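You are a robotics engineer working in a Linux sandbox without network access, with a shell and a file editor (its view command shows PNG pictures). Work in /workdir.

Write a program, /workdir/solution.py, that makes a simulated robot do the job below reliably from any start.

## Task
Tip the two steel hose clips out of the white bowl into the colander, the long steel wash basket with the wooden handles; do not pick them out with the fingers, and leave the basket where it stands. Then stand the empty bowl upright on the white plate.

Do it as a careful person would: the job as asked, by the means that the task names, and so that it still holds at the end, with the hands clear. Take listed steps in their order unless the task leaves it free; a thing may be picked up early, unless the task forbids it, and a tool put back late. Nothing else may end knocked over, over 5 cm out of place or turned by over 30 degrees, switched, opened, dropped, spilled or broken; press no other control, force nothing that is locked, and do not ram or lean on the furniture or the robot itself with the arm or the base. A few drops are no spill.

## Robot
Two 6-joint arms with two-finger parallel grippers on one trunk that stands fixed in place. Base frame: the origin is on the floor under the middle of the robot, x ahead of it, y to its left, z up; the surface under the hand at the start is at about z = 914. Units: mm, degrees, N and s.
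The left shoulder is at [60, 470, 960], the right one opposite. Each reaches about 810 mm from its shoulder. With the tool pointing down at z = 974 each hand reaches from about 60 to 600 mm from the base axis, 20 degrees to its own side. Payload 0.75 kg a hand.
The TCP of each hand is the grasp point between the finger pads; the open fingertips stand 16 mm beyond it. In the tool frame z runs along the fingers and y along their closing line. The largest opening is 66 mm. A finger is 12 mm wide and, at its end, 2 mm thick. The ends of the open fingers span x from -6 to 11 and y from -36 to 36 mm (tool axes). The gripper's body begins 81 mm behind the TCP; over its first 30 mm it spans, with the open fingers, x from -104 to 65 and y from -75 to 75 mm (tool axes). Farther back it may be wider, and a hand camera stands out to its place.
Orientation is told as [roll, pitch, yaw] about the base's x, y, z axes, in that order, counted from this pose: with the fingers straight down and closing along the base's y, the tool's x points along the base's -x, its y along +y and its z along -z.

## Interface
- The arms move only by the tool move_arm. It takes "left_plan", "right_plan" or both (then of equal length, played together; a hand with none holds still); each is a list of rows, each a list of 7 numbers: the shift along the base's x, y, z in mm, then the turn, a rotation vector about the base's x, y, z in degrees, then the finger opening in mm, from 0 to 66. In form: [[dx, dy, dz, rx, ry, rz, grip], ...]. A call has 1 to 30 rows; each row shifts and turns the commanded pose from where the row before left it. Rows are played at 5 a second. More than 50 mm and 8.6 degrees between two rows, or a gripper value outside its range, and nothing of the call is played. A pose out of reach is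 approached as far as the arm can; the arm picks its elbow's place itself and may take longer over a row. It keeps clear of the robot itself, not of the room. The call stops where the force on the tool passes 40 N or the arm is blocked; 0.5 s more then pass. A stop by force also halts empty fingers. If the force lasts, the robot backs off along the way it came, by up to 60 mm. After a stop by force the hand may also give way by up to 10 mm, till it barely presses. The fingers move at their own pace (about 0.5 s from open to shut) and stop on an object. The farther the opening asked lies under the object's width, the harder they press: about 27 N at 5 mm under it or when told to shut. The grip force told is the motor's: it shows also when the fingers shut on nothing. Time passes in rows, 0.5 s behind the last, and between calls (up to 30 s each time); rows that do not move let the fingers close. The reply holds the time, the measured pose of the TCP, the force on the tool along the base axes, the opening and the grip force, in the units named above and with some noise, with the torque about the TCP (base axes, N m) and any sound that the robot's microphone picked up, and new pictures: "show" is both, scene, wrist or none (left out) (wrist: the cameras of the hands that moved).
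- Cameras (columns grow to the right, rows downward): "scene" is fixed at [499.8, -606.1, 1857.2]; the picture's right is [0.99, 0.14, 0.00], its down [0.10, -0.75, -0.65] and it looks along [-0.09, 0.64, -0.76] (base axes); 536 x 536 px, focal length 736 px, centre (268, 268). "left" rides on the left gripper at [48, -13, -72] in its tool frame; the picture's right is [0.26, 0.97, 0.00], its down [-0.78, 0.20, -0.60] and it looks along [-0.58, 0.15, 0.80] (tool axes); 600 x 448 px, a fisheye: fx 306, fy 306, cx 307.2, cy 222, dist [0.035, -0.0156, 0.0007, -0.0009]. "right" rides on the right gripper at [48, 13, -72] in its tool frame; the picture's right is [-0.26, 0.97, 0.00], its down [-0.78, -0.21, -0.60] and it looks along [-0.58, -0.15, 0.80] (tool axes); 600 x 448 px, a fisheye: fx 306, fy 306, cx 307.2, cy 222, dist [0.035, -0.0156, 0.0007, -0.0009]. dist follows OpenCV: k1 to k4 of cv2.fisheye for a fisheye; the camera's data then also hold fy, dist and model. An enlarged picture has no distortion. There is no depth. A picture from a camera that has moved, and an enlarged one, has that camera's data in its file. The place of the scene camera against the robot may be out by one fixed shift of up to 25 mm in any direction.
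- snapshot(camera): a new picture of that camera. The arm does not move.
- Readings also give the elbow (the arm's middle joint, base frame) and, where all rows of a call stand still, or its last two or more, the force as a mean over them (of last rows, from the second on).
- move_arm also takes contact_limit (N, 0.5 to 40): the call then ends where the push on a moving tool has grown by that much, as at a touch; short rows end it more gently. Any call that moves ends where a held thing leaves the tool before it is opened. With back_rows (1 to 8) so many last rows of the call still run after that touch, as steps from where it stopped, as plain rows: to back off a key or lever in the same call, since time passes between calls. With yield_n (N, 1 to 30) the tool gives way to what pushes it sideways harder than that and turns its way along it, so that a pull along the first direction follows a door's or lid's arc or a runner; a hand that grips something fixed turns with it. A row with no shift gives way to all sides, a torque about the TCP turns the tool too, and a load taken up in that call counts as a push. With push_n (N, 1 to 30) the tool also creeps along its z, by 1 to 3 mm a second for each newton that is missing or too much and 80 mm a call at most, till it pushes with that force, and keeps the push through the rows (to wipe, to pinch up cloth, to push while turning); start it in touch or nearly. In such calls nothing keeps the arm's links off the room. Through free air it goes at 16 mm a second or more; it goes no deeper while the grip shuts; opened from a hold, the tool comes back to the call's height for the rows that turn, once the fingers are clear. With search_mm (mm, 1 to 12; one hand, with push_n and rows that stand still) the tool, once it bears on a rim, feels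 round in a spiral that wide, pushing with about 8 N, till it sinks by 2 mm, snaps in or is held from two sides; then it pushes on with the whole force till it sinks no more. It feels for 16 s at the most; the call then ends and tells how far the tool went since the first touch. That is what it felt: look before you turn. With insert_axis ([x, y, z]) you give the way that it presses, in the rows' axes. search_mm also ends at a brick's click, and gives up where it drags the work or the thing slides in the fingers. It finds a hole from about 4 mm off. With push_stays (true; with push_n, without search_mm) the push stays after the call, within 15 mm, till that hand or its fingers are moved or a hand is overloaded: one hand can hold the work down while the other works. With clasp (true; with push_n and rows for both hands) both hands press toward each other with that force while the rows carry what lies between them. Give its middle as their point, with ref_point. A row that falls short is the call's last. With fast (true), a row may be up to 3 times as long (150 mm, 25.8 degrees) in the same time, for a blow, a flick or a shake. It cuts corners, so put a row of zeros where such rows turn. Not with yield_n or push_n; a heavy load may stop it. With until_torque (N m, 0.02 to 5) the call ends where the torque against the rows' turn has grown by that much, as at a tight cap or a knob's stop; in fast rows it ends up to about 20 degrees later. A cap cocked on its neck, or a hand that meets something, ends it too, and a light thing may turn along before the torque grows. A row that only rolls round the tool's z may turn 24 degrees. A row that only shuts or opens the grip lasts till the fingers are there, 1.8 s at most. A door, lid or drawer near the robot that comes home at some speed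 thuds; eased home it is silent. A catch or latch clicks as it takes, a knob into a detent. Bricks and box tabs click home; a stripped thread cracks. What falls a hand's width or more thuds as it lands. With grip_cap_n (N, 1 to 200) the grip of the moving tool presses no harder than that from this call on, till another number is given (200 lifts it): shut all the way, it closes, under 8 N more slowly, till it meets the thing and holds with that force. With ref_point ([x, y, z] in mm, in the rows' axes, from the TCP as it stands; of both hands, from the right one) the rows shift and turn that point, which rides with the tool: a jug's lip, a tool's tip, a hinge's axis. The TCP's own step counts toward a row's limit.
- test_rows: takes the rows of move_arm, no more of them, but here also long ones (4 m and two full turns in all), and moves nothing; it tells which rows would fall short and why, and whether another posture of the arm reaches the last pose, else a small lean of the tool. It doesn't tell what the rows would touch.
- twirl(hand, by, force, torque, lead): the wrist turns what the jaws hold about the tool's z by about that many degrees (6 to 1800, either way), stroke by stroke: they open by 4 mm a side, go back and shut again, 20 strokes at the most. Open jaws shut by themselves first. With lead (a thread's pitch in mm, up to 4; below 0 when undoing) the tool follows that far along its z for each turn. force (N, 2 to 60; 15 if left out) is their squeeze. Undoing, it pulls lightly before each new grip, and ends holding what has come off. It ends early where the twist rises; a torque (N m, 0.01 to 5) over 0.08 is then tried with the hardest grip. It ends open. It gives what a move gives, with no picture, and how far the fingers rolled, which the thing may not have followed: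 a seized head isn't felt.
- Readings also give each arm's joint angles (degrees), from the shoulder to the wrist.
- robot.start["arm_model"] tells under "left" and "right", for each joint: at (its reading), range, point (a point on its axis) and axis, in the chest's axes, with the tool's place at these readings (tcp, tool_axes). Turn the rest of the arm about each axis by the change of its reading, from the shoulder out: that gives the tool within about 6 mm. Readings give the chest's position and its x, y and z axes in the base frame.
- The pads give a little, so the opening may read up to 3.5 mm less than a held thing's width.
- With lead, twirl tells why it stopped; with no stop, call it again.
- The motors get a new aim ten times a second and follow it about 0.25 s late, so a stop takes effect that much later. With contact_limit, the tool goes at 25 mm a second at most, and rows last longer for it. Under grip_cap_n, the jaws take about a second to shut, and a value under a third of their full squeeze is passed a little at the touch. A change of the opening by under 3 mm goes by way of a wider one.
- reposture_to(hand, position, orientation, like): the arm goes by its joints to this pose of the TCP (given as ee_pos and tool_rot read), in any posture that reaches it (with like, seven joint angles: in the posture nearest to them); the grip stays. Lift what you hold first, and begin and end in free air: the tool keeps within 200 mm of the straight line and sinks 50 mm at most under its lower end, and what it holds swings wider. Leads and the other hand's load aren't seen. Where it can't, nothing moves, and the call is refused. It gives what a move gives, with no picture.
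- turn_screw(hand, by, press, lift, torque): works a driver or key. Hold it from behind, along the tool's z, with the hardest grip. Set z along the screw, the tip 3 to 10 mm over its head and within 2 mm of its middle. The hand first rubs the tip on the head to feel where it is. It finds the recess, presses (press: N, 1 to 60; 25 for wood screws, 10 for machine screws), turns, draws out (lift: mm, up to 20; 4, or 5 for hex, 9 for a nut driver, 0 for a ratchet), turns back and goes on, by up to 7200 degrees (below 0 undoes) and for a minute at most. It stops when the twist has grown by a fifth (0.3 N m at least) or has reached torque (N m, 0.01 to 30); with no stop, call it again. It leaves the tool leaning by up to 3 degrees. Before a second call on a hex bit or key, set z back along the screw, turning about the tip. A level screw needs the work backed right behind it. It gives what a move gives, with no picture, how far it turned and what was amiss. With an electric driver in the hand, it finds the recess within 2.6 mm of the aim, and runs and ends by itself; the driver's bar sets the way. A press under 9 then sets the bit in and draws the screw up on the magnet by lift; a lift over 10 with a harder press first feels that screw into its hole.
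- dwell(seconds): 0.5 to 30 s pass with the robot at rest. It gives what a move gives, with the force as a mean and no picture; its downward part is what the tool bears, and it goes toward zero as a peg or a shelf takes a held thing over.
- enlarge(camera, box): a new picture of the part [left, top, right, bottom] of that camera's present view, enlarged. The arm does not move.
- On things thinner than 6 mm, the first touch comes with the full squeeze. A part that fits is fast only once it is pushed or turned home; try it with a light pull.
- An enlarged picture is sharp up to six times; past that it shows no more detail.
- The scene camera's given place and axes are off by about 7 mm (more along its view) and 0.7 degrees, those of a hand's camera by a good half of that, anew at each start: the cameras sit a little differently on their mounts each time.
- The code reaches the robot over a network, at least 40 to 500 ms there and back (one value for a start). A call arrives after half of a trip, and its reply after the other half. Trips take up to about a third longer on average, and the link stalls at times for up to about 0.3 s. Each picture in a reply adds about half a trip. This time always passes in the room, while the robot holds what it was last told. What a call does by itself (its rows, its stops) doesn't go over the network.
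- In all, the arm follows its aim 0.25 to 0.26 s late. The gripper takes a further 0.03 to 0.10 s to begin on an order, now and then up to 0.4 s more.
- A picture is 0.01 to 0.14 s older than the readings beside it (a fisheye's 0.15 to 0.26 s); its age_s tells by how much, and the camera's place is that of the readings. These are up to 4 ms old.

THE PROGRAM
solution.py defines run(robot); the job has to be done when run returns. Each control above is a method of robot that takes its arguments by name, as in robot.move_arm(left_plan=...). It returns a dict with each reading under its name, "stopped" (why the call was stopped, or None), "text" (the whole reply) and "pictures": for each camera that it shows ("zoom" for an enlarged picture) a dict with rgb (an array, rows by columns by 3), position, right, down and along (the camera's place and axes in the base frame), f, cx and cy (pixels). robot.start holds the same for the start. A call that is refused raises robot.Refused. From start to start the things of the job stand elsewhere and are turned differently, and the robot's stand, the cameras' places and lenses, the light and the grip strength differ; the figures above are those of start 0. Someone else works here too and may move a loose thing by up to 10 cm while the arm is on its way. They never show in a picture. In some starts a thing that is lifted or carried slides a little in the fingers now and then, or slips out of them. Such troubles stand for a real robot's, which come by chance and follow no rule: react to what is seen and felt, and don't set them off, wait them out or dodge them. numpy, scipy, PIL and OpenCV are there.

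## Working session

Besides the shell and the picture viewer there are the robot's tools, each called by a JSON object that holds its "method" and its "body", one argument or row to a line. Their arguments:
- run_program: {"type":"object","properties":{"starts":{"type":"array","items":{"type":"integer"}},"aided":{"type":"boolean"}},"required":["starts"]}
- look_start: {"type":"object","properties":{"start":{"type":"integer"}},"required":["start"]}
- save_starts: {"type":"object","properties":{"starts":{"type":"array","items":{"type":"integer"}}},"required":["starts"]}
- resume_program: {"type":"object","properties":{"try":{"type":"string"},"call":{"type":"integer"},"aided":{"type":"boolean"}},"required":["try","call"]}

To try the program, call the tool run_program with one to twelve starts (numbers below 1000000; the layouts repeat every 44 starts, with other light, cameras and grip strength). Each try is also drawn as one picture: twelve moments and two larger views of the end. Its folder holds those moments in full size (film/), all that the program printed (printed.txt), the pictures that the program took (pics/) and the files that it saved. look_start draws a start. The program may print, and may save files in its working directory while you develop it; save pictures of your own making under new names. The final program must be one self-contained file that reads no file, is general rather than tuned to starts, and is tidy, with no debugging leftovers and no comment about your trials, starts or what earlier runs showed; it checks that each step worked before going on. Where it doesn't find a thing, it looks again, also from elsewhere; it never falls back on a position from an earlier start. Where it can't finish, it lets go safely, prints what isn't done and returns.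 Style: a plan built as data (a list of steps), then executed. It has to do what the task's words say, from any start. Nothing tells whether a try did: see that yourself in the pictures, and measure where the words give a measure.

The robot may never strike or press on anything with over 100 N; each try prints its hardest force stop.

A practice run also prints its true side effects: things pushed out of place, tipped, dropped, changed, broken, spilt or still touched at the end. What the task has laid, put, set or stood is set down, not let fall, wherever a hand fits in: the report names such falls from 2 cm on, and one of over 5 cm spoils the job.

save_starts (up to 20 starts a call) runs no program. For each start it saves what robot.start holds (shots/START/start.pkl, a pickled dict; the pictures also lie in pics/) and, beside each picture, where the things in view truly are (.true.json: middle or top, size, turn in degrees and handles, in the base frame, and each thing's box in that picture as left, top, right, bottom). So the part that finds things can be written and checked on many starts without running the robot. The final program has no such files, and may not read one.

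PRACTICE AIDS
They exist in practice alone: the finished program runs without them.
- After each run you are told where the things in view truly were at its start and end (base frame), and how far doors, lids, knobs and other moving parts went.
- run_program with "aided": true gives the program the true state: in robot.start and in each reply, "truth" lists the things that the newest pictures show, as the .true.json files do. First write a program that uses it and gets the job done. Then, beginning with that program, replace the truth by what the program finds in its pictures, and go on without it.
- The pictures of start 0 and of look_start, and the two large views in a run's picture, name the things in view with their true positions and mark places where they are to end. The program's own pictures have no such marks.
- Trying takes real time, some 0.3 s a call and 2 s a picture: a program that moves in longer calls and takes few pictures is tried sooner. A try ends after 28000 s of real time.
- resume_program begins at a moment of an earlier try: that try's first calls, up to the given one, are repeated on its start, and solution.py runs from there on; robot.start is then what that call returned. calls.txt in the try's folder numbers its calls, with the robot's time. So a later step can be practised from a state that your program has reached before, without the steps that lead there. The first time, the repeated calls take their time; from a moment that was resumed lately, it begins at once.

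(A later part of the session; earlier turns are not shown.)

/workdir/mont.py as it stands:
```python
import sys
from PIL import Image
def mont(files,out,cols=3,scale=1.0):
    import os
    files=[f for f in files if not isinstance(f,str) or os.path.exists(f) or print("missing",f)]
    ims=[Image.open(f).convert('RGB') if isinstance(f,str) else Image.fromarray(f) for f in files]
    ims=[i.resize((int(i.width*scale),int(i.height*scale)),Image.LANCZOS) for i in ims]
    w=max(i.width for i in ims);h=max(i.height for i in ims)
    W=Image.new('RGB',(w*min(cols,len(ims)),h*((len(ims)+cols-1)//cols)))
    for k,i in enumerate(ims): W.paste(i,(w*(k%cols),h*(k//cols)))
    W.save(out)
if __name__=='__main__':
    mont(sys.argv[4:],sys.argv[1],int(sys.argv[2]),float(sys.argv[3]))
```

```bash
cd /workdir && cat src/10_geometry.py src/20_vision.py
```

```text
"""Tip the hose clips from the bowl into the wash basket, then stand the bowl on the plate.

The things are found by fitting their outlines to edges in the pictures. From their places a list
of steps is planned and then carried out. Every step checks its own result; after a setback the
robot looks afresh and plans again. Lengths are in mm, angles in degrees, poses are 4 x 4 matrices,
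and most geometric functions also take whole arrays of poses.
"""
from collections import Counter, namedtuple
from contextlib import suppress
from dataclasses import dataclass, replace

import cv2
import numpy as np
from scipy.spatial.transform import Rotation

X, Y, Z = np.eye(3)
COUNTER = 914.0


class Setback(Exception):
    """A step did not work out; the job has to be planned again."""


def require(condition, problem):
    if not condition:
        raise Setback(problem)


# ---------------------------------------------------------------------------------------- poses

def pose(position=(0, 0, 0), axes=np.eye(3)):
    position = np.asarray(position, float)
    result = np.zeros(np.broadcast_shapes(position.shape[:-1], axes.shape[:-2]) + (4, 4))
    result[..., :3, :3], result[..., :3, 3], result[..., 3, 3] = axes, position, 1
    return result


def turn(axis, degrees=1.0):
    vectors = np.multiply.outer(np.radians(degrees), axis)
    axes = Rotation.from_rotvec(vectors.reshape(-1, 3)).as_matrix()
    return pose(axes=axes.reshape(vectors.shape + (3,)))


def place(frame):
    return frame[..., :3, 3]


def carried(frame, points):
    """Points given in a frame, in that frame's parent."""
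    return points @ np.swapaxes(frame[..., :3, :3], -1, -2) + place(frame)[..., None, :]


def change(start, end):
    """Shift and rotation vector that lead from one pose to another, as six numbers."""
    rotation = Rotation.from_matrix(end[:3, :3] @ start[:3, :3].T)
    return np.concatenate([place(end) - place(start), rotation.as_rotvec(degrees=True)])


def changed(frame, by):
    return pose(place(frame) + by[:3], turn(by[3:])[:3, :3] @ frame[:3, :3])


def slant(frame, up=Z):
    """Angle between a frame's z and `up`."""
    return np.degrees(np.arccos(np.clip(frame[:3, 2] @ up, -1, 1)))


def righting(frame, up=Z):
    """The least turn that brings a frame's z along `up`."""
    axis = np.cross(frame[:3, 2], up)
    return turn(axis / (np.linalg.norm(axis) + 1e-12), slant(frame, up))


def heading(frame):
    return np.degrees(np.arctan2(frame[1, 0] - frame[0, 1], frame[0, 0] + frame[1, 1]))


def apart(first, second):
    """Level distance between two poses."""
    return np.linalg.norm((place(first) - place(second))[..., :2], axis=-1)


# --------------------------------------------------------------------------------------- things

@dataclass(eq=False)
class Thing:
    """A thing's looks, in a frame that lies in the middle of its rim, `height` above its foot."""
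    name: str
    points: np.ndarray  # its outline
    tangents: np.ndarray  # the outline's direction at each point
    height: float = 0.0
    face: np.ndarray = None  # rows of points on its glaze or its wood


BOWL_RADIUS, BOWL_HEIGHT = 74.5, 67.0
BOTTOM_RADIUS, BOTTOM_DEPTH = 34.0, 57.0
PLATE_RADIUS, PLATE_HEIGHT, PLATE_FLOOR = 99.0, 19.0, 6.0
BASKET_OUTSIDE, BASKET_INSIDE = np.array([220.0, 89.0]), np.array([180.0, 83.0])
BASKET_HEIGHT, HANDLE_RISE, HANDLE_WIDTH = 81.0, 18.0, 26.0


def ring(radius, z=0.0, count=120):
    angles = np.linspace(0, 2 * np.pi, count, endpoint=False)
    return np.stack([radius * np.cos(angles), radius * np.sin(angles), np.full(count, z)], -1)


def dish(name, radius, height, face):
    return Thing(name, ring(radius), np.cross(Z, ring(1)), height, np.stack(face))


def straight_edges(edges, mirror):
    """Points and directions of straight edges and of their mirror images."""
    edges = edges + [edge * mirror for edge in edges]
    tangents = np.vstack([np.gradient(edge, axis=0) for edge in edges])
    return np.vstack(edges), tangents / np.linalg.norm(tangents, axis=1, keepdims=True)


def basket_outline():
    """The long edges of the basket's rim and floor, and the edges of its ends and handles."""
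    length, width = BASKET_OUTSIDE
    edges = [np.linspace((-170, width, 0), (170, width, 0), 24),
             np.linspace((-170, width - 1, -78), (170, width - 1, -78), 12)]
    edges += [np.linspace((x, -75, z), (x, 75, z), 12)
              for x, z in ((length, 6), (length - HANDLE_WIDTH, 8), (185, -3))]
    wood = np.linspace((0, -70, 11), (0, 70, 11), 40) + (length - HANDLE_WIDTH / 2) * X
    return Thing("basket", *straight_edges(edges, [-1, -1, 1]), BASKET_HEIGHT,
                 np.stack([wood, wood * [-1, -1, 1]]))


BOWL = dish("bowl", BOWL_RADIUS, BOWL_HEIGHT, face=(ring(69, -7), ring(66, -16)))
PLATE = dish("plate", PLATE_RADIUS, PLATE_HEIGHT, face=(ring(91, -2), ring(80, -6)))
BASKET = basket_outline()


# ------------------------------------------------------------------------------------- the arms

SIDE = {"left": 1, "right": -1}
UPPER_ARM, FOREARM, HAND_LENGTH = 305.8, 300.0, 199.7
FINGERS_DOWN = pose(axes=np.diag([-1.0, 1.0, -1.0]))

# stretch: from shoulder to wrist; roll, bend and spin: the three joints of the wrist.
Posture = namedtuple("Posture", "stretch roll bend spin elbow wrist")


def shoulder(hand):
    return np.array([60.0, 470.0 * SIDE[hand], 960.0])


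def posture(hand, tool):
    """How the arm stands with its tool at a pose, elbow up; mirrored for the right arm."""
    def dot(a, b):
        return (a * b).sum(-1)

    x, y, z = (tool[..., :3, column] for column in range(3))
    wrist = place(tool) - HAND_LENGTH * z
    stretch = np.linalg.norm(wrist - shoulder(hand), axis=-1, keepdims=True)
    outward = (wrist - shoulder(hand)) / stretch
    sideways = np.cross(Z, outward)
    sideways /= np.linalg.norm(sideways, axis=-1, keepdims=True)
    cosine = np.clip((UPPER_ARM**2 + stretch**2 - FOREARM**2) / (2 * UPPER_ARM * stretch), -1, 1)
    elbow = shoulder(hand) + UPPER_ARM * (
        cosine * outward + np.sqrt(1 - cosine**2) * np.cross(outward, sideways))
    forearm = (wrist - elbow) / np.linalg.norm(wrist - elbow, axis=-1, keepdims=True)
    hinge = np.cross(forearm, z)
    roll = SIDE[hand] * np.arctan2(dot(z, sideways), dot(hinge, sideways))
    bend = np.arccos(np.clip(dot(z, forearm), -1, 1))
    spin = SIDE[hand] * np.arctan2(dot(hinge, x), dot(hinge, y))
    return Posture(stretch[..., 0], *np.degrees([roll, bend, spin]), elbow, wrist)


def finger_outline():
    """The edges of the wide-open fingers that the hand's camera sees, in the tool frame."""
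    corners = np.array([(-23.3, 38.8, -45), (-2.2, 33, 16), (8.5, 33, 16), (17, 55.6, -30)])
    edges = [np.linspace(start, end, count + 2)[1:-1]
             for start, end, count in zip(corners, corners[1:], (20, 6, 20))]
    return Thing("fingers", *straight_edges(edges, [1, -1, 1]))


def finger_balls(opening):
    """The fingers as balls (x, y, z, radius) in the tool frame."""
    finger = [(2, 3, 14, 8), (2, 5, 4, 10), (8, 7, -7, 9), (-4, 6, -8, 10), (9, 11, -19, 11),
              (-7, 8, -20, 11), (14, 8, -34, 11), (-14, 13, -31, 13), (15, 15, -44, 13),
              (-16, 19, -49, 18), (15, 27, -46, 12), (7, 24, -59, 13)]
    return np.array([(x, side * (opening / 2 + y), z, radius)
                     for x, y, z, radius in finger for side in (-1, 1)], float)


# The rest of the hand as balls: finger rail, motor, wrist and the camera housing on its bracket.
HAND_BALLS = np.array([(0, y, -80, 25) for y in (-56, -28, 0, 28, 56)]
                      + [(0, 0, z, 32) for z in (-115, -145, -175, -205)]
                      + [(-55, 0, -125, 18), (-93, -8, -118, 26), (-93, 8, -118, 26)], float)


def balls_at(frame, balls):
    return np.column_stack([carried(frame, balls[:, :3]), balls[:, 3]])


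def arm_balls(hand, tool, opening):
    """The whole arm as balls in the base frame."""
    stance = posture(hand, tool)
    links = np.vstack([np.linspace(shoulder(hand), stance.elbow, 9),
                       np.linspace(stance.elbow, stance.wrist, 9)])
    return np.vstack([balls_at(tool, finger_balls(opening)), balls_at(tool, HAND_BALLS),
                      np.column_stack([links, np.full(len(links), 34.0)])])


# --------------------------------------------------------------------------------------- vision

# support: how well the picture's edges run with the outline (-1 to 1); share: how much of it shows.
Sighting = namedtuple("Sighting", "pose support share")
LEAST_SHARE = 0.3


def best_of(sightings):
    return max(sightings, key=lambda sighting: sighting.support, default=None)


class View:
    """A picture with its camera, the balls (the robot, the bowl) that hide part of it and, for a
    hand's camera, the pose of that hand's tool."""

    def __init__(self, picture, blockers, tool=None, correction=0.0):
        self.picture, self.blockers, self.tool = picture, blockers, tool
        self.on_hand = tool is not None
        self.eye = np.asarray(picture["position"], float) + correction
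        self.axes = np.array([picture["right"], picture["down"], picture["along"]], float)
        self.rgb = cv2.GaussianBlur(np.asarray(picture["rgb"], np.float32), (0, 0), 0.8)

    def pixels(self, points):
        local = (points - self.eye) @ self.axes.T
        if self.picture.get("model") == "fisheye":
            off_axis = np.maximum(np.hypot(local[..., 0], local[..., 1]), 1e-6)
            angle = np.minimum(np.arctan2(off_axis, local[..., 2]), 1.5)
            scale = angle * np.polyval([*self.picture["dist"][::-1], 1], angle**2) / off_axis
        else:
            scale = 1 / np.maximum(local[..., 2], 1.0)
        centre = np.array([self.picture["cx"], self.picture["cy"]]) - 0.5
        return centre + self.picture["f"] * scale[..., None] * local[..., :2]

    def colours(self, pixels):
        grid = pixels.reshape(len(pixels), -1, 2).astype(np.float32)
        found = cv2.remap(self.rgb, grid, None, cv2.INTER_LINEAR, borderMode=cv2.BORDER_REPLICATE)
        return found.reshape(pixels.shape[:-1] + (3,))

    def shows(self, points, margin=0.0):
        rays = points - self.eye
        lengths = np.linalg.norm(rays, axis=-1, keepdims=True)
        balls = self.blockers[:, :3] - self.eye
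        along = (rays / lengths) @ balls.T
        hit = (balls**2).sum(-1) - along**2 < (self.blockers[:, 3] + margin)**2
        pixels = self.pixels(points)
        inside = ((pixels > 3) & (pixels < np.array(self.rgb.shape[1::-1]) - 4)).all(-1)
        return inside & ~(hit & (along > 0) & (along < lengths)).any(-1)


def gradients(view, pixels, normals, span):
    """Squared change of colour across and along an outline, per point and pixel of offset."""
    offsets = np.arange(-span - 1, span + 2)[:, None, None] * normals[:, None, None]
    beside = np.arange(-3, 4)[:, None] * (normals[:, ::-1] * [1, -1])[:, None, None]
    strips = view.colours(pixels[:, None, None] + offsets + beside)
    across = (np.gradient(strips, axis=1).mean(2)**2).mean(-1)
    along = (np.gradient(strips, axis=2)**2).mean((2, 3))
    return across[:, 1:-1], along[:, 1:-1]


def edges_across(view, pixels, normals, span):
    """Strength (0 to 1) of edges that run with an outline, per point and pixel of offset."""
    across, along = gradients(view, pixels, normals, span + 1)
    contrast = np.sqrt(np.maximum(across - 5 * along, 0))[:, 1:-1]
    crest = (across[:, 1:-1] >= across[:, :-2]) & (across[:, 1:-1] > across[:, 2:])
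    return (crest * (contrast > 1.5) * contrast / (contrast + 10)).astype(np.float32)


def outline_in(view, thing, frame):
    """Pixels of a thing's outline and the directions square to it."""
    pixels = view.pixels(carried(frame, thing.points))
    runs = view.pixels(carried(frame, thing.points + thing.tangents)) - pixels
    return pixels, runs[:, ::-1] * [1, -1] / (np.linalg.norm(runs, axis=1, keepdims=True) + 1e-9)


def fit(view, thing, frame, doubts):
    """Lay a thing's outline on the picture's edges, starting from a pose that may be out by about
    each of the changes in `doubts`. Random sets of edges propose poses; the best one wins."""
    random = np.random.default_rng(0)
    for narrowing, trials in ((1, 4000), (0.5, 1500), (0.25, 1000), (0.15, 1000)):
        shown = view.shows(carried(frame, thing.points))
        if shown.sum() < 15:
            return Sighting(frame, 0.0, shown.mean())
        pixels, normals = (part[shown] for part in outline_in(view, thing, frame))
        steps = doubts * narrowing
        nudged = [view.pixels(carried(changed(frame, step / 20), thing.points[shown]))
                  for step in steps]
        slopes = 20 * ((np.array(nudged) - pixels) * normals).sum(-1).T
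        span = int(np.clip(1.5 * np.median(np.linalg.norm(slopes, axis=1)), 3, 80))
        edges = edges_across(view, pixels, normals, span)
        odds = edges.ravel().astype(float)**3 + 1e-12
        picks = random.choice(edges.size, (trials, len(steps)), p=odds / odds.sum())
        rows, offsets = slopes[picks // edges.shape[1]], picks % edges.shape[1] - span
        square = rows.swapaxes(1, 2) @ rows + 0.3 * np.eye(len(steps))
        moves = np.linalg.solve(square, rows.swapaxes(1, 2) @ offsets[..., None])[..., 0]
        moves[0] = 0
        gaps = np.subtract.outer(np.arange(-2 * span - 8, 2 * span + 9) / 2,
                                 np.arange(-span, span + 1))
        closeness = np.exp(-(gaps / (1.4 + span / 25))**2, dtype=np.float32)
        reward = (edges[:, None] * closeness).max(-1)
        reward[:, [0, -1]] = 0
        landed = np.clip(np.rint(2 * moves @ slopes.T) + 2 * span + 8, 0, len(gaps) - 1)
        scores = reward[np.arange(len(pixels)), landed.astype(int)].mean(1)
        frame = changed(frame, moves[np.argmax(scores - 0.002 * (moves**2).sum(1))] @ steps)
    shown = view.shows(carried(frame, thing.points))
    span = int(np.ceil(1.5 * view.picture["f"] / np.linalg.norm(place(frame) - view.eye)))
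    across, along = gradients(view, *outline_in(view, thing, frame), span)
    agreement = ((across - 8 * along) / (across + 8 * along + 2)).max(1)
    return Sighting(frame, agreement[shown].sum() / max(shown.sum(), 1), shown.mean())


def likely_poses(view, thing, attitudes, centre, extent, cell=3.0):
    """Poses in one of the given attitudes, about as high as `centre` and within `extent` of it, at
    which the edges of the picture, as seen from above, run most like a thing's outline."""
    def flattened(points):
        rays = carried(attitudes, points) + centre - view.eye
        return view.eye + rays * (centre - view.eye)[2] / rays[..., 2:] - centre

    outlines = flattened(thing.points)
    runs = flattened(thing.points + thing.tangents) - outlines
    border = int(abs(outlines).max() * 1.15 / cell) + 4
    xs, ys = (cell * np.arange(-half, half + 1) for half in np.asarray(extent) // cell + border)
    plane = centre + np.stack([*np.meshgrid(xs, ys), np.zeros((len(ys), len(xs)))], -1)
    fine = cv2.resize(view.pixels(plane), None, fx=2, fy=2)
    dy, dx = np.gradient(cv2.pyrDown(view.colours(fine)), axis=(0, 1))
    weight = np.array([view.shows(row) for row in plane]) / ((dx**2 + dy**2).mean(-1) + 16)
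    field = np.stack([(dx**2 - dy**2).mean(-1), (2 * dx * dy).mean(-1)], -1) * weight[..., None]
    field = cv2.GaussianBlur(field.astype(np.float32), (0, 0), 0.7)
    best, best_index, best_size = -np.inf, 0, 1
    for index, outline in enumerate(outlines):
        angles = 2 * np.arctan2(runs[index, :, 1], runs[index, :, 0])
        for size in np.linspace(0.91, 1.09, 8):
            cells = np.rint(outline * size / cell).astype(int) + border
            stencil = np.zeros((2 * border + 1, 2 * border + 1, 2), np.float32)
            stencil[cells[:, 1], cells[:, 0]] = -np.stack([np.cos(angles), np.sin(angles)], -1)
            match = cv2.matchTemplate(field, stencil, cv2.TM_CCORR)
            best_index = np.where(match > best, index, best_index)
            best_size = np.where(match > best, size, best_size)
            best = np.maximum(best, match)
    for _ in range(12 if thing is BASKET else 6):
        row, column = peak = np.unravel_index(np.argmax(best), best.shape)
        ray = (plane[row + border, column + border] - view.eye) / best_size[peak]
        yield pose(view.eye + ray) @ attitudes[best_index[peak]]
        best[max(row - 8, 0):row + 9, max(column - 8, 0):column + 9] = -np.inf


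def looks_right(view, thing, frame):
    """Whether a dish's face is bright, colourless and smooth, or the basket's handles are brown."""
    points = carried(frame, thing.face)
    shown = view.shows(points) & view.shows(np.roll(points, 2, 1))
    if not shown.any():
        return False
    colours = view.colours(view.pixels(points))
    grey = colours.mean(-1) + 5
    warmth = np.median(((colours[..., 0] - colours[..., 2]) / grey)[shown])
    grain = np.median((abs(grey - np.roll(grey, 2, 1)) / grey)[shown])
    if thing is BASKET:
        return warmth > 0.3 and grain < 0.13
    return abs(warmth) < 0.45 and grain < 0.06


def believable(view, thing, sighting):
    least_support = (0.4 if view.on_hand else 0.32) if thing is BASKET else 0.65
    return (sighting.share > LEAST_SHARE and sighting.support > least_support
            and looks_right(view, thing, sighting.pose))


def grounded(view, thing, frame, up=Z):
    """Where a thing stands, given the pose that fits its picture. A hand is turned a little from
    its readings, which shows as a slant of the thing; the scene camera is a poor judge of range."""
    if view.on_hand:
        return pose(place(view.tool)) @ righting(frame, up) @ pose(-place(view.tool)) @ frame
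    sight = place(frame) - view.eye
    return pose(sight * (COUNTER + thing.height - frame[2, 3]) / sight[2]) @ frame


def follow_up(view, thing, guess):
    """A thing's sighting close to a guessed pose, or None. A slant is fitted only where most of
    the outline shows, and either a hand's camera sees it or it is guessed to lean."""
    up = guess[:3, 2]
    in_full = view.shows(carried(guess, thing.points)).mean() > 0.6
    slants = in_full and (view.on_hand or slant(guess) > 1)
    doubts = np.diag([6, 6, 0, 5 * slants, 5 * slants, 1.5 * (thing is BASKET)])
    doubts[2, :3] = (0.05 if view.on_hand else 0.03) * (view.eye - place(guess))
    sighting = fit(view, thing, guess, doubts[doubts.any(1)])
    stands = grounded(view, thing, sighting.pose, up)
    height = (stands if view.on_hand else sighting.pose)[2, 3] - COUNTER - thing.height
    most_height, most_shift = (25 + slant(guess), 70) if view.on_hand else (60, 20)
    fitting = (abs(height) < most_height and slant(sighting.pose, up) < 18
               and apart(stands, grounded(view, thing, guess, up)) < most_shift)
    return sighting if fitting and believable(view, thing, sighting) else None


def mount_error(picture, tool):
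    """How far a hand's camera sits from its given place (tool frame), judged by where it sees the
    wide-open fingers; None if they are not made out."""
    view = View(picture, np.empty((0, 4)), tool)
    guesses = pose(np.outer((-12, 0, 12), view.axes[2])) @ tool
    best = best_of(fit(view, finger_outline(), guess, 5 * np.eye(3, 6)) for guess in guesses)
    return -place(np.linalg.inv(tool) @ best.pose) if best.support > 0.62 else None


def held_pose(view, intended):
    """The bowl's pose in the frame of the hand that holds it, or None. Being round, the bowl turns
    about its middle when it slides in the fingers; they are kept on its +x side."""
    expected = view.tool @ intended
    points = np.vstack([ring(BOWL_RADIUS + 0.5, -1.5, 720), ring(BOTTOM_RADIUS, -BOTTOM_DEPTH, 330)])
    in_picture = np.cumsum(1 / np.linalg.norm(carried(expected, points) - view.eye, axis=1))
    points = points[np.searchsorted(in_picture, np.arange(180) / 180 * in_picture[-1])]
    outline = replace(BOWL, points=points, tangents=np.cross(Z, points) / BOWL_RADIUS)
    slides = [np.zeros(3), *ring(10, count=6), *ring(22, count=10)]
    sightings = [fit(view, outline, expected @ turn(slide), np.diag([5] * 3 + [6] * 3))
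                 for slide in slides]
    for rough in sorted(sightings, key=lambda sighting: sighting.support)[-4:]:
        sightings.append(fit(view, outline, rough.pose, np.diag([3] * 6)))
    best = best_of(sightings)
    held = np.linalg.inv(view.tool) @ best.pose
    if best.support < 0.55 or np.linalg.norm(place(held) - place(intended)) > 25:
        return None
    x, y, _ = place(np.linalg.inv(held))
    return held @ turn(Z, np.degrees(np.arctan2(y, x)))


def clutter(view, bowl):
    """The share of the bowl's bottom on which a hand's camera sees fine detail; glaze has none."""
    bottom = carried(bowl, np.vstack([ring(r, -BOTTOM_DEPTH, 6 * r) for r in range(1, 25)]))
    pixels = view.pixels(bottom[view.shows(bottom, margin=1.5)])
    columns, rows = np.rint(pixels).astype(int).T
    millimetre = view.picture["f"] / np.linalg.norm(view.eye - bottom[0])
    fine, coarse = (cv2.GaussianBlur(view.rgb.mean(-1), (0, 0), size * millimetre)[rows, columns]
                    for size in (0.5, 1.8))
    return (abs(fine - coarse) > 0.035 * coarse + 1).sum() / max(len(pixels), 100)
```

```bash
cd /workdir && cat dev/tail.py && cat sm.sh && cat dev/ed.py && for d in runs/015_* runs/013_* runs/012_*; do echo -n "$d: "; grep -o "clutter [0-9.]*" $d/log.txt | awk '{printf "%s ", $2}'; echo; done
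```

```text
# ---- development logging
_run = run
def run(robot):
    import time, pickle
    np.set_printoptions(precision=0, suppress=True, linewidth=250)
    log = open('log.txt', 'w'); G = globals(); S = {'T': {}, 'n': 0, 'clock': 0}
    def L(*a): print(*a, file=log, flush=True)
    G['print'] = (lambda P: (lambda *a, **k: (P(*a, **k), k or P('PRINT', *a, file=log, flush=True))))(print)
    def note(r):
        for t in r.get('truth', []) or []: S['T'][t['name']] = t
        S['clock'] = r.get('clock', S['clock'])
    note(robot.start)
    class Proxy:
        start, Refused = robot.start, robot.Refused
        def __getattr__(self, name):
            def call(**kw):
                r = getattr(robot, name)(**kw); note(r); S['n'] += 1
                if name == 'move_arm':
                    h = 'left' if 'left_plan' in kw else 'right'; S['r'] = r
                    if r['stopped'] or r.get('heard'): L('   !', S['n'], r['stopped'], r.get('heard'))
                return r
            return call
    N = {BOWL: 'cereal bowl', PLATE: 'side plate', BASKET: 'colander'}
    def wrap(owner, name, after=None, before=None):
        f = owner[name] if isinstance(owner, dict) else getattr(owner, name)
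        def g(*a, **k):
            if before: before(*a, **k)
            r = f(*a, **k)
            if after: after(r, *a, **k)
            return r
        owner.__setitem__(name, g) if isinstance(owner, dict) else setattr(owner, name, g)
    def played(r, arm, path, *a, **k):
        q = posture(arm.hand, arm.tool); t = S['T'].get('cereal bowl')
        L('  mv', S['n'], arm.hand[0], place(arm.tool), 'e', change(path[-1], arm.tool)[:3], 'q', np.array(q[:4]), 'F %.0f' % np.linalg.norm(S['r'][arm.hand + '_ft_force']), 'op', arm.opening, *(['B', np.array(t['centre']), t['tilt']] if t else []))
    wrap(Arm, 'play', played)
    def fitted(r, view, thing, *a):
        S['fit'] = r
        if a[1][0][0] == 8: L('  betw', S['n'], (np.linalg.inv(a[0]) @ r.pose)[:3, 3], 'sl %.0f sup %.2f sh %.2f' % (slant(r.pose, a[0][:3, 2]), r.support, r.share))
    wrap(G, 'fit', fitted)
    def followed(r, view, thing, guess, leaning=False):
        s = S['fit']; g = grounded(view, thing, s.pose, guess[:3,2]); t = S['T'].get(N[thing])
        L('  see', S['n'], thing.name, 'wrist' if view.on_hand else 'scene', 'OK' if r else 'no', place(g), 'z %.0f sl %.0f sup %.2f sh %.2f' % (s.pose[2, 3] - COUNTER - thing.height, slant(s.pose), s.support, s.share), looks_right(view, thing, s.pose), *(['err', place(g)[:2] - t['centre'][:2]] if t else []), *(['yaw %.1f' % heading(g)] if thing is BASKET else []))
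    wrap(G, 'follow_up', followed)
    def heldp(r, view, guess):
        L('  held', S['n'], *([None] if r is None else (place(np.linalg.inv(guess) @ r), (np.linalg.inv(guess) @ r)[:2, 2] * 57, 'tilt %.0f' % slant(view.tool @ r))))
    wrap(G, 'held_pose', heldp)
    wrap(G, 'mount_error', lambda r, *a: L('  mount', r))
    wrap(G, 'clutter', lambda r, *a: L('  clutter', S['n'], round(100*r)))
    wrap(G, 'make_plan', lambda r, *a: L('PLAN', [(s.action, *[x if not isinstance(x, np.ndarray) else place(x) for x in s.arguments]) for s in r]))
    for n in 'survey calibrate grasp lift pour stand_on_plate stand_on_counter put_aside release'.split():
        wrap(Job, n, before=lambda *a, n=n: L(n.upper(), S['clock']))
    t0 = time.time()
    _run(Proxy())
    L('END', S['clock'], 'real %.0f' % (time.time() - t0))
#!/bin/bash
# short view of logs
for d in "$@"; do echo "== $d"; grep -E "PRINT|END|betw|  ! " $d/log.txt | cut -c1-110; done
def sub(path, old, new):
    s=open(path).read(); assert s.count(old)==1,(path,old,s.count(old)); open(path,'w').write(s.replace(old,new))
def between(path, a, b, new):
    s=open(path).read(); i=s.index(a); k=s.index(b,i) if b else len(s); open(path,'w').write(s[:i]+new+s[k:])
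g='/workdir/src/10_geometry.py'; v='/workdir/src/20_vision.py'; p='/workdir/src/30_planning.py'; j='/workdir/src/40_job.py'
runs/015_start132: 23 25 27 30 33 35 37 41 50 
runs/015_start133: 21 23 25 28 31 33 35 41 44 49 55 57 59 63 71 
runs/015_start134: 20 22 24 27 30 32 34 36 40 49 
runs/015_start135: 23 25 48 50 52 55 58 60 62 66 74 
runs/015_start140: 20 22 24 27 30 32 35 39 47 
runs/015_start141: 26 28 30 33 36 38 40 45 57 
runs/015_start142: 20 22 24 27 30 32 35 39 47 
runs/015_start143: 21 23 25 28 31 33 35 44 47 56 60 69 73 78 84 86 88 92 100 
runs/015_start144: 20 22 24 27 30 32 34 43 51 
runs/015_start145: 20 22 24 27 30 32 35 39 47 
runs/015_start56: 20 22 24 27 30 32 34 38 52 
runs/015_start97: 26 28 30 33 36 38 40 44 57 
runs/013_start11: 25 27 29 32 35 37 39 45 48 53 59 61 63 67 75 
runs/013_start136: 20 22 24 27 30 32 34 38 48 
runs/013_start137: 20 22 24 27 30 32 34 38 47 
runs/013_start138: 20 22 24 27 30 32 34 38 46 
runs/013_start139: 20 22 24 27 30 32 34 38 46 
runs/013_start99: 21 23 25 28 31 33 35 41 44 49 55 57 69 76 82 84 86 90 102 108 
runs/012_start1: 21 23 25 28 31 33 35 43 46 51 57 59 61 65 73 
runs/012_start10: 20 22 24 27 30 32 35 39 47 
runs/012_start11: 25 27 29 32 35 37 39 45 48 53 59 63 77 81 86 92 96 107 111 116 122 124 126 130 138 
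runs/012_start14: 20 22 24 27 30 32 34 38 46 
runs/012_start55: 21 23 25 28 31 33 35 41 44 49 55 57 59 63 74 
runs/012_start99: 21 23 25 28 31 33 35 41 44 53 57 62 68 70 72 76 87 98 102 107 113 115 117 121 131 
```

```bash
cd /workdir && grep -v "basket scene no" runs/015_start143/log.txt | cut -c1-220 | head -120
```

```text
SURVEY 0.0
  see 2 bowl scene OK [500.  22. 981.] z -8 sl 0 sup 0.97 sh 1.00 True err [-20.  22.]
  see 3 plate scene OK [370. 266. 933.] z 10 sl 0 sup 0.95 sh 1.00 True err [-20.  25.]
  see 3 basket scene OK [ 468. -272.  995.] z 4 sl 0 sup 0.70 sh 0.80 True err [-22.  16.] yaw 3.4
CALIBRATE 0.0
  mv 4 l [ 414.   76. 1092.] e [-2.  2. -5.] q [ 503.   -8.   55. -111.] F 14 op 65.9 B [520.   0. 948.] 0
  mount [ 0.  6. -1.]
  see 5 bowl wrist OK [533.   8. 980.] z -14 sl 6 sup 0.92 sh 0.87 True err [13.  8.]
  see 7 bowl scene OK [500.  22. 981.] z -7 sl 0 sup 0.95 sh 1.00 True err [-20.  22.]
PLAN [('grasp', 'right', 25), ('lift', 'right'), ('pour', 'right'), ('stand_on_counter', 'right', array([456.,  42., 981.])), ('release', 'right'), ('sight_bowl', 'right'), ('park', 'right'), ('grasp', 'left', 25), ('lif
GRASP 15.2
  mv 8 l [ 303.  470. 1152.] e [ 3. -0. -6.] q [464.  -0. 109.   0.] F 9 op 65.9 B [520.   0. 948.] 0
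  mv 9 r [ 443.  -39. 1088.] e [-2. -2. -8.] q [ 540.   -3.   58. -120.] F 22 op 65.9 B [520.   0. 948.] 0
  mount [-2.  1. -1.]
  see 10 bowl wrist OK [511.  10. 981.] z 6 sl 6 sup 0.96 sh 0.87 True err [-9. 10.]
  see 12 bowl scene OK [533.   7. 981.] z -2 sl 0 sup 0.90 sh 0.91 True err [13.  7.]
  see 13 basket scene OK [ 478. -287.  995.] z 11 sl 0 sup 0.68 sh 1.00 True err [-12.   1.] yaw 3.6
  see 13 basket scene OK [ 478. -287.  995.] z 12 sl 0 sup 0.68 sh 1.00 True err [-12.   1.] yaw 3.4
  mv 14 r [ 436.  -18. 1024.] e [ 1. -0. -0.] q [ 511.    4.   43. -125.] F 9 op 65.9 B [520.   0. 948.] 0
  see 15 bowl wrist OK [513.  12. 981.] z 7 sl 6 sup 0.95 sh 0.77 True err [-7. 12.]
  mv 16 r [431. -21. 984.] e [-0. -0. -4.] q [ 486.    4.   34. -126.] F 9 op 65.9 B [520.   0. 948.] 0
  mv 18 r [445.  -1. 950.] e [-6. -2. -4.] q [ 500.    4.   32. -125.] F 20 op 46.0 B [520.   0. 948.] 0
  mv 20 r [448.  -1. 953.] e [-2. -2. -1.] q [ 501.    3.   32. -125.] F 19 op 10.5 B [517.  -4. 952.] 7
  held 21 [2. 4. 9.] [9. 2.] tilt 12
  clutter 21 35
LIFT 44.2
  mv 22 r [ 444.   -2. 1027.] e [ -4.  -0. -10.] q [ 551.   -0.   58. -123.] F 30 op 10.1 B [ 510.   -6. 1014.] 6
  held 23 [-3.  8.  4.] [3. 4.] tilt 2
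  clutter 23 36
POUR 47.4
  mv 24 r [ 414. -250. 1094.] e [  1.   6. -10.] q [ 424.    8.   54. -128.] F 18 op 10.1 B [ 476. -275. 1085.] 1
  held 25 [-2.  7. -4.] [8. 7.] tilt 9
  clutter 25 28
  see 26 basket scene OK [ 477. -285.  995.] z 12 sl 0 sup 0.60 sh 0.81 True err [-13.   3.] yaw 4.5
  see 26 basket scene OK [ 478. -286.  995.] z 13 sl 0 sup 0.61 sh 0.81 True err [-12.   2.] yaw 4.3
  mv 27 r [ 414. -260. 1139.] e [-1. -0. -4.] q [ 476.  -42.   81. -115.] F 21 op 10.1 B [ 460. -268. 1095.] 47
  held 28 [-2.  7. -3.] [7. 7.] tilt 39
  clutter 28 40
  see 29 basket scene OK [ 478. -287.  995.] z 8 sl 0 sup 0.75 sh 0.65 True err [-12.   1.] yaw 3.5
  see 29 basket scene OK [ 478. -285.  995.] z 14 sl 0 sup 0.71 sh 0.65 True err [-12.   3.] yaw 4.5
   ! 30 None thud
  mv 30 r [ 448. -296. 1165.] e [1. 2. 1.] q [ 464.  -89.  102. -122.] F 4 op 10.1 B [ 462. -264. 1119.] 105
  held 31 [-1.  8.  3.] [3. 4.] tilt 99
  clutter 31 0
  mv 32 r [ 419. -264. 1097.] e [  3.   2. -10.] q [ 425.   -0.   54. -115.] F 17 op 10.1 B [ 483. -282. 1087.] 1
  held 33 [-2.  8.  4.] [3. 4.] tilt 4
  clutter 33 0
STAND_ON_COUNTER 76.4
  mv 34 r [ 395.   12. 1026.] e [-1. -3. -9.] q [ 521.   -9.   49. -100.] F 26 op 10.1 B [ 458.   30. 1019.] 1
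  held 35 [-3.  8.  5.] [2. 4.] tilt 5
  clutter 35 0
  mv 36 r [394.  13. 972.] e [-1. -1. -3.] q [499. -11.  39. -97.] F 3 op 10.1 B [458.  31. 966.] 2
   ! 37 stopped in row 3 (right hand): the force on the tool changed by as much as was asked; the commanded pose now lies on the row's line, as far along as the tool got None
  mv 37 r [393.  11. 967.] e [-2. -3. 46.] q [497. -10.  39. -98.] F 16 op 10.1 B [457.  29. 961.] 1
   ! 38 stopped in row 3 (right hand): the force on the tool changed by as much as was asked; the commanded pose now lies on the row's line, as far along as the tool got None
  mv 38 r [394.  12. 968.] e [-2. -2. 47.] q [497. -10.  38. -98.] F 6 op 10.1 B [457.  30. 962.] 1
   ! 39 stopped in row 2 (right hand): the force on the tool changed by as much as was asked; the commanded pose now lies on the row's line, as far along as the tool got None
  mv 39 r [394.  13. 968.] e [-1. -1. 47.] q [497. -10.  38. -98.] F 4 op 10.1 B [458.  31. 963.] 2
   ! 40 stopped in row 2 (right hand): the force on the tool changed by as much as was asked; the commanded pose now lies on the row's line, as far along as the tool got None
  mv 40 r [394.  12. 966.] e [-2. -2. 45.] q [496. -10.  38. -98.] F 10 op 10.1 B [458.  30. 960.] 1
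RELEASE 90.8
  mv 41 r [394.  12. 966.] e [0. 0. 0.] q [496. -10.  38. -97.] F 2 op 46.0 B [458.  31. 948.] 0
  mv 42 r [383.  -6. 995.] e [ 1.  7. -7.] q [488. -10.  41. -97.] F 20 op 46.0 B [458.  31. 948.] 0
  mv 43 r [ 378.  -17. 1097.] e [  2.   8. -13.] q [ 530.   -8.   60. -100.] F 10 op 65.9 B [458.  31. 948.] 0
  see 44 bowl wrist OK [449.  40. 980.] z 7 sl 6 sup 0.93 sh 0.84 True err [-9.  9.]
  clutter 44 0
  mv 45 r [ 305. -466. 1165.] e [4. 4. 7.] q [478.  -2. 112.   1.] F 10 op 65.9 B [458.  31. 948.] 0
GRASP 101.2
  mv 46 l [ 387.  122. 1089.] e [-1.  4. -7.] q [475. -27.  61. -78.] F 14 op 65.9 B [458.  31. 948.] 0
  see 47 bowl wrist OK [455.  40. 961.] z -24 sl 2 sup 0.91 sh 0.90 True err [-3.  9.]
  clutter 47 0
  see 49 bowl scene OK [447.  42. 981.] z 11 sl 0 sup 0.96 sh 1.00 True err [-11.  11.]
  see 50 basket scene OK [ 485. -295.  995.] z -24 sl 0 sup 0.68 sh 0.83 True err [-5. -7.] yaw 3.4
  see 50 basket scene OK [ 485. -295.  995.] z -22 sl 0 sup 0.66 sh 0.83 True err [-5. -7.] yaw 3.2
PRINT Setback: the left hand cannot hold the bowl upright at that place.
  mv 51 l [ 305.  470. 1150.] e [ 4. -0. -8.] q [464.  -0. 109.   0.] F 8 op 65.9 B [458.  31. 948.] 0
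SURVEY 112.5
  see 53 bowl scene OK [455.  22. 981.] z -22 sl 0 sup 0.97 sh 1.00 True err [-3. -9.]
  see 54 plate scene OK [390. 229. 933.] z -15 sl 0 sup 0.95 sh 0.90 True err [  0. -12.]
  see 54 basket scene OK [ 485. -295.  995.] z -24 sl 0 sup 0.68 sh 0.83 True err [-5. -7.] yaw 3.5
CALIBRATE 112.5
  mv 55 l [ 374.   84. 1090.] e [-1.  3. -7.] q [ 477.  -11.   53. -106.] F 15 op 65.9 B [458.  31. 948.] 0
  see 56 bowl wrist OK [461.  39. 973.] z -13 sl 3 sup 0.92 sh 0.89 True err [3. 8.]
  clutter 56 0
  see 58 bowl scene OK [455.  22. 981.] z -21 sl 0 sup 0.95 sh 1.00 True err [-3. -9.]
PLAN [('grasp', 'left', 25), ('lift', 'left'), ('stand_on_plate', 'left'), ('release', 'left'), ('sight_bowl', 'left'), ('park', 'left')]
GRASP 128.2
  mv 59 l [ 398.  117. 1083.] e [-2.  0. -6.] q [478. -28.  60. -77.] F 16 op 65.9 B [458.  31. 948.] 0
  see 60 bowl wrist OK [457.  39. 963.] z -22 sl 2 sup 0.92 sh 0.93 True err [-1.  8.]
  clutter 60 0
  see 62 bowl scene OK [461.  32. 981.] z -8 sl 0 sup 0.96 sh 1.00 True err [3. 1.]
  see 63 basket scene OK [ 485. -294.  995.] z -16 sl 0 sup 0.69 sh 0.84 True err [-5. -6.] yaw 3.4
PRINT Setback: the left hand cannot hold the bowl upright at that place.
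  mv 64 l [ 304.  469. 1151.] e [ 3. -1. -7.] q [464.  -0. 109.  -0.] F 10 op 65.9 B [458.  31. 948.] 0
SURVEY 140.6
  see 66 bowl scene OK [457.  22. 981.] z -7 sl 0 sup 0.97 sh 1.00 True err [-1. -9.]
  see 67 plate scene OK [391. 231. 933.] z -9 sl 0 sup 0.95 sh 0.92 True err [  1. -10.]
  see 67 basket scene OK [ 487. -295.  995.] z -20 sl 0 sup 0.68 sh 0.83 True err [-3. -7.] yaw 3.6
CALIBRATE 140.6
  mv 68 l [ 376.   83. 1090.] e [-2.  2. -7.] q [ 478.  -11.   53. -106.] F 15 op 65.9 B [458.  31. 948.] 0
  see 69 bowl wrist OK [460.  38. 973.] z -13 sl 3 sup 0.93 sh 0.90 True err [2. 7.]
  clutter 69 0
  see 71 bowl scene OK [456.  23. 981.] z -19 sl 0 sup 0.96 sh 1.00 True err [-2. -8.]
PLAN [('grasp', 'left', 25), ('lift', 'left'), ('stand_on_plate', 'left'), ('release', 'left'), ('sight_bowl', 'left'), ('park', 'left')]
GRASP 155.8
  mv 72 l [ 398.  116. 1084.] e [-0. -0. -5.] q [479. -28.  60. -77.] F 10 op 65.9 B [458.  31. 948.] 0
  see 73 bowl wrist OK [460.  39. 968.] z -19 sl 4 sup 0.93 sh 0.94 True err [2. 8.]
  clutter 73 0
  see 75 bowl scene OK [461.  31. 981.] z -18 sl 0 sup 0.94 sh 1.00 True err [ 3. -0.]
  see 76 basket scene OK [ 489. -296.  995.] z -4 sl 0 sup 0.65 sh 0.85 True err [-1. -8.] yaw 3.2
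  mv 77 l [ 401.   92. 1013.] e [ 0.  2. -1.] q [463. -27.  50. -81.] F 7 op 65.9 B [458.  31. 948.] 0
  see 78 bowl wrist OK [461.  33. 974.] z -16 sl 7 sup 0.93 sh 0.72 True err [3. 2.]
  clutter 78 0
  mv 79 l [401.  91. 983.] e [ 0. -0. -1.] q [449. -30.  45. -78.] F 7 op 65.9 B [458.  31. 948.] 0
  mv 81 l [405.  67. 942.] e [-2.  2. -6.] q [455. -31.  41. -77.] F 14 op 46.0 B [458.  31. 948.] 0
  mv 83 l [406.  65. 945.] e [-0. -0. -3.] q [456. -31.  40. -77.] F 6 op 9.7 B [464.  36. 952.] 8
  held 84 [-1. -6.  5.] [ 2. -7.] tilt 8
  clutter 84 0
LIFT 172.7
  mv 85 l [ 408.   70. 1005.] e [  1.  -0. -27.] q [508. -14.  62. -94.] F 12 op 9.2 B [ 458.   38. 1002.] 8
```

```bash
cd /workdir && cat > dev/rel.py <<'E'
import sys,re,glob
for d in sys.argv[1:]:
    L=[l for l in open(d+'/log.txt') if 'basket scene' not in l]
    for i,l in enumerate(L):
        if l.startswith('RELEASE'):
            b=[x for x in L[:i] if x.startswith('  mv')][-1]; a=[x for x in L[i:] if x.startswith('  mv')][0]
            k=i-1; n=0
            while not L[k].startswith('  held') and k>0:
                n+= L[k].startswith('   !'); k-=1
            f=lambda s:(re.search(r'B \[(.*?)\] (\S+)',s).groups())
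            try:
                (pb,tb),(pa,ta)=f(b),f(a)
            except Exception: continue
            pb=[float(x) for x in pb.split()]; pa=[float(x) for x in pa.split()]
            print(d[5:], 'stops',n,'drop %.0f'%(pb[2]-pa[2]),'tilt',tb,ta,'shift %.0f %.0f'%(pa[0]-pb[0],pa[1]-pb[1]), 'z',pa[2], re.search(r'e \[(.*?)\]',b).group(1))
E
python dev/rel.py runs/012_* runs/013_* runs/015_*
```

```text
012_start1 stops 3 drop 10 tilt 3 0 shift -1 1 z 948.0 -5. -4. 38.
012_start1 stops 1 drop 0 tilt 0 0 shift 0 0 z 954.0  1.  2. 36.
012_start10 stops 1 drop 2 tilt 2 0 shift 0 -1 z 954.0  0. -1. 35.
012_start11 stops 1 drop 2 tilt 4 0 shift 2 0 z 948.0  1. -0. 35.
012_start11 stops 4 drop 2 tilt 4 0 shift -1 -2 z 948.0  0.  1. 45.
012_start11 stops 1 drop 7 tilt 13 0 shift 8 -4 z 948.0 -2. -2. 29.
012_start11 stops 1 drop 0 tilt 0 0 shift 0 0 z 954.0 -1. -1. 27.
012_start14 stops 1 drop 1 tilt 2 0 shift 1 0 z 954.0  2.  1. 32.
012_start55 stops 1 drop 2 tilt 4 0 shift 0 2 z 948.0 -0. -1. 31.
012_start55 stops 2 drop 3 tilt 5 0 shift 2 -1 z 954.0  0. -2. 38.
012_start99 stops 1 drop 2 tilt 3 0 shift 2 2 z 948.0 -1. -0. 34.
012_start99 stops 1 drop 1 tilt 1 0 shift 0 0 z 948.0  1.  0. 37.
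012_start99 stops 1 drop 1 tilt 2 0 shift 1 0 z 954.0 -1. -1. 36.
013_start11 stops 1 drop 2 tilt 4 0 shift 1 1 z 948.0 -0. -0. 31.
013_start11 stops 1 drop 2 tilt 3 0 shift 1 0 z 954.0 -0. -0. 33.
013_start136 stops 3 drop 1 tilt 1 0 shift 0 0 z 954.0  2.  1. 42.
013_start137 stops 2 drop 1 tilt 2 0 shift 0 0 z 954.0  0.  1. 39.
013_start138 stops 1 drop 1 tilt 1 0 shift 1 0 z 954.0 -0.  1. 37.
013_start139 stops 1 drop 2 tilt 3 0 shift 1 -1 z 954.0  0.  0. 36.
013_start99 stops 1 drop 2 tilt 4 0 shift 2 2 z 948.0 -0.  1. 37.
013_start99 stops 5 drop 3 tilt 5 0 shift 0 -2 z 954.0 -1. -1. 28.
015_start132 stops 2 drop 2 tilt 2 0 shift 0 1 z 954.0  0. -1. 38.
015_start133 stops 1 drop 2 tilt 3 0 shift 1 1 z 948.0 -1.  1. 23.
015_start133 stops 1 drop 0 tilt 0 0 shift -1 0 z 954.0  1. -1. 33.
015_start134 stops 1 drop 1 tilt 2 0 shift 0 0 z 954.0  1.  0. 28.
015_start135 stops 1 drop 1 tilt 1 0 shift 0 0 z 954.0 -1. -2. 32.
015_start140 stops 1 drop 1 tilt 2 0 shift 0 0 z 954.0 -0.  0. 33.
015_start141 stops 1 drop 6 tilt 10 0 shift -3 -5 z 954.0  1.  1. 36.
015_start142 stops 1 drop 1 tilt 2 0 shift 1 0 z 954.0  0.  1. 33.
015_start143 stops 4 drop 12 tilt 1 0 shift 0 1 z 948.0 -2. -2. 45.
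015_start143 stops 1 drop 1 tilt 2 0 shift 1 0 z 954.0 -1. -2. 36.
015_start144 stops 1 drop 3 tilt 5 0 shift 1 -2 z 954.0  1. -2. 25.
015_start145 stops 1 drop 2 tilt 2 0 shift 0 -1 z 954.0 -1.  0. 29.
015_start56 stops 1 drop 3 tilt 5 0 shift 0 -2 z 954.0  0. -0. 24.
015_start97 stops 1 drop 1 tilt 1 0 shift 0 0 z 954.0 -1.  0. 29.
```

```bash
cd /workdir && grep -v "basket scene no" runs/015_start133/log.txt | cut -c1-200 | head -60; ls runs/015_start133/pics | head -50
```

```text
SURVEY 0.0
  see 2 bowl scene OK [598.  15. 981.] z -12 sl 0 sup 0.96 sh 1.00 True err [-22.  15.]
  see 3 plate scene OK [507. 291. 933.] z 11 sl 0 sup 0.95 sh 1.00 True err [-24.  17.]
  see 3 basket scene OK [ 572. -229.  995.] z 2 sl 0 sup 0.64 sh 1.00 True err [-22.  10.] yaw 16.2
CALIBRATE 0.0
  mv 4 l [ 508.   62. 1090.] e [-2.  2. -7.] q [ 566.   -8.   63. -112.] F 16 op 66.0 B [620.   0. 948.] 0
  mount [ 5.  5. -6.]
  see 5 bowl wrist OK [629.   8. 983.] z -9 sl 5 sup 0.94 sh 0.88 True err [9. 8.]
  see 7 bowl scene OK [598.  15. 981.] z -11 sl 0 sup 0.94 sh 1.00 True err [-22.  15.]
PLAN [('grasp', 'right', 45), ('lift', 'right'), ('pour', 'right'), ('stand_on_counter', 'right', array([535.,  73., 981.])), ('release', 'right'), ('sight_bowl', 'right'), ('park', 'right'), ('grasp'
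GRASP 14.2
  mv 8 l [ 303.  469. 1156.] e [ 3. -0. -2.] q [466.   0. 109.  -0.] F 15 op 66.0 B [620.   0. 948.] 0
  mv 9 r [ 528.  -10. 1078.] e [-2. -3. -9.] q [ 559.    3.   43. -144.] F 26 op 66.0 B [620.   0. 948.] 0
  mount [-6. -7.  2.]
  see 10 bowl wrist OK [611.  13. 978.] z 5 sl 8 sup 0.94 sh 0.80 True err [-9. 13.]
  see 12 bowl scene OK [628.  10. 981.] z 2 sl 0 sup 0.94 sh 1.00 True err [ 8. 10.]
  see 13 basket scene OK [ 585. -237.  995.] z 12 sl 0 sup 0.61 sh 1.00 True err [-9.  2.] yaw 16.2
  see 13 basket scene OK [ 586. -238.  995.] z 12 sl 0 sup 0.59 sh 1.00 True err [-8.  1.] yaw 16.4
  mv 14 r [ 531.   15. 1013.] e [-0. -2. -3.] q [ 547.   15.   31. -152.] F 9 op 66.0 B [620.   0. 948.] 0
  see 15 bowl wrist OK [611.  19. 982.] z 9 sl 7 sup 0.94 sh 0.74 True err [-9. 19.]
  mv 16 r [525.  17. 982.] e [1. 0. 1.] q [ 532.   20.   24. -158.] F 9 op 66.0 B [620.   0. 948.] 0
  mv 18 r [548.  42. 956.] e [-4.  1.  1.] q [ 558.   17.   26. -154.] F 26 op 46.2 B [621.   0. 948.] 1
  mv 20 r [549.  41. 955.] e [-3.  1.  0.] q [ 558.   16.   26. -154.] F 18 op 13.1 B [616.  -7. 954.] 12
  held 21 [ 4. 11. 10.] [11.  7.] tilt 16
  clutter 21 0
LIFT 41.5
  mv 22 r [515.   9. 993.] e [ -1.   4. -43.] q [ 566.    4.   49. -146.] F 23 op 11.3 B [573. -29. 970.] 14
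  held 23 [-11.   4.  -9.] [ 0. 13.] tilt 5
  clutter 23 0
POUR 45.0
  mv 24 r [ 439. -208. 1098.] e [  1.   7. -17.] q [ 439.   11.   47. -139.] F 20 op 11.3 B [ 493. -247. 1084.] 4
  held 25 [-10.   5.  -8.] [-0. 13.] tilt 6
  clutter 25 0
  see 26 basket scene OK [ 585. -237.  995.] z 11 sl 0 sup 0.55 sh 0.90 True err [-9.  2.] yaw 16.3
  see 26 basket scene OK [ 585. -237.  995.] z 10 sl 0 sup 0.56 sh 0.90 True err [-9.  2.] yaw 16.2
  mv 27 r [ 440. -218. 1139.] e [-2.  1. -7.] q [ 462.  -43.   63. -121.] F 14 op 11.3 B [ 486. -236. 1106.] 47
  held 28 [-5. 10. -5.] [-2. 12.] tilt 40
  clutter 28 0
  see 29 basket scene OK [ 586. -238.  995.] z 9 sl 0 sup 0.58 sh 0.89 True err [-8.  1.] yaw 16.4
  see 29 basket scene OK [ 586. -238.  995.] z 9 sl 0 sup 0.59 sh 0.89 True err [-8.  1.] yaw 16.3
   ! 30 None thud
  mv 30 r [ 477. -254. 1169.] e [ 0.  3. -4.] q [ 448.  -94.   83. -122.] F 3 op 11.3 B [ 503. -243. 1138.] 103
  held 31 [-2. 10. -4.] [-2. 11.] tilt 97
  clutter 31 0
  mv 32 r [ 448. -217. 1089.] e [  2.   4. -17.] q [ 425.    3.   41. -126.] F 18 op 11.3 B [ 507. -252. 1080.] 2
  held 33 [-5. 11. -4.] [-2. 11.] tilt 5
  clutter 33 0
STAND_ON_COUNTER 75.2
  mv 34 r [ 464.   54. 1028.] e [  0.  -2. -14.] q [566. -16.  48. -99.] F 32 op 11.3 B [ 534.   55. 1027.] 3
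  held 35 [-7.  8. -5.] [-1. 12.] tilt 6
  clutter 35 0
  mv 36 r [466.  60. 974.] e [-0. -1. -8.] q [555. -16.  40. -99.] F 6 op 11.3 B [539.  57. 971.] 3
   ! 37 stopped in row 11 (right hand): the force on the tool changed by as much as was asked; the commanded pose now lies on the row's line, as far along as the tool got None
  mv 37 r [465.  61. 950.] e [-1.  1. 23.] q [547. -17.  35. -97.] F 8 op 11.3 B [539.  58. 950.] 3
RELEASE 87.1
  mv 38 r [465.  60. 950.] e [-0. -1. -0.] q [547. -16.  36. -97.] F 7 op 46.2 B [540.  59. 948.] 0
  mv 39 r [451.  37. 971.] e [ -0.   4. -12.] q [528. -17.  36. -96.] F 25 op 46.2 B [540.  59. 948.] 0
  mv 40 r [ 445.   24. 1072.] e [  1.   5. -16.] q [ 557.  -13.   53. -101.] F 11 op 66.0 B [540.  59. 948.] 0
  see 41 bowl wrist OK [534.  69. 975.] z -0 sl 7 sup 0.96 sh 0.81 True err [-6. 10.]
  clutter 41 0
000_left.json
000_left.png
000_right.json
000_right.png
000_scene.json
000_scene.png
001_scene.json
001_scene.png
002_zoom.json
002_zoom.png
003_zoom.json
003_zoom.png
006_left.json
006_left.png
007_scene.json
007_scene.png
008_zoom.json
008_zoom.png
013_right.json
013_right.png
014_scene.json
014_scene.png
015_zoom.json
015_zoom.png
016_scene.json
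016_scene.png
018_right.json
018_right.png
021_right.json
021_right.png
023_right.json
023_right.png
025_right.json
025_right.png
028_right.json
028_right.png
031_right.json
031_right.png
032_scene.json
032_scene.png
035_right.json
035_right.png
036_scene.json
036_scene.png
039_right.json
039_right.png
042_right.json
042_right.png
045_right.json
045_right.png
```

```bash
cd /workdir && P=runs/015_start133/pics; python mont.py /tmp/m.png 3 0.75 $P/006_left.png $P/013_right.png $P/018_right.png $P/025_right.png $P/028_right.png $P/042_right.png
```

```text
(no output)
```

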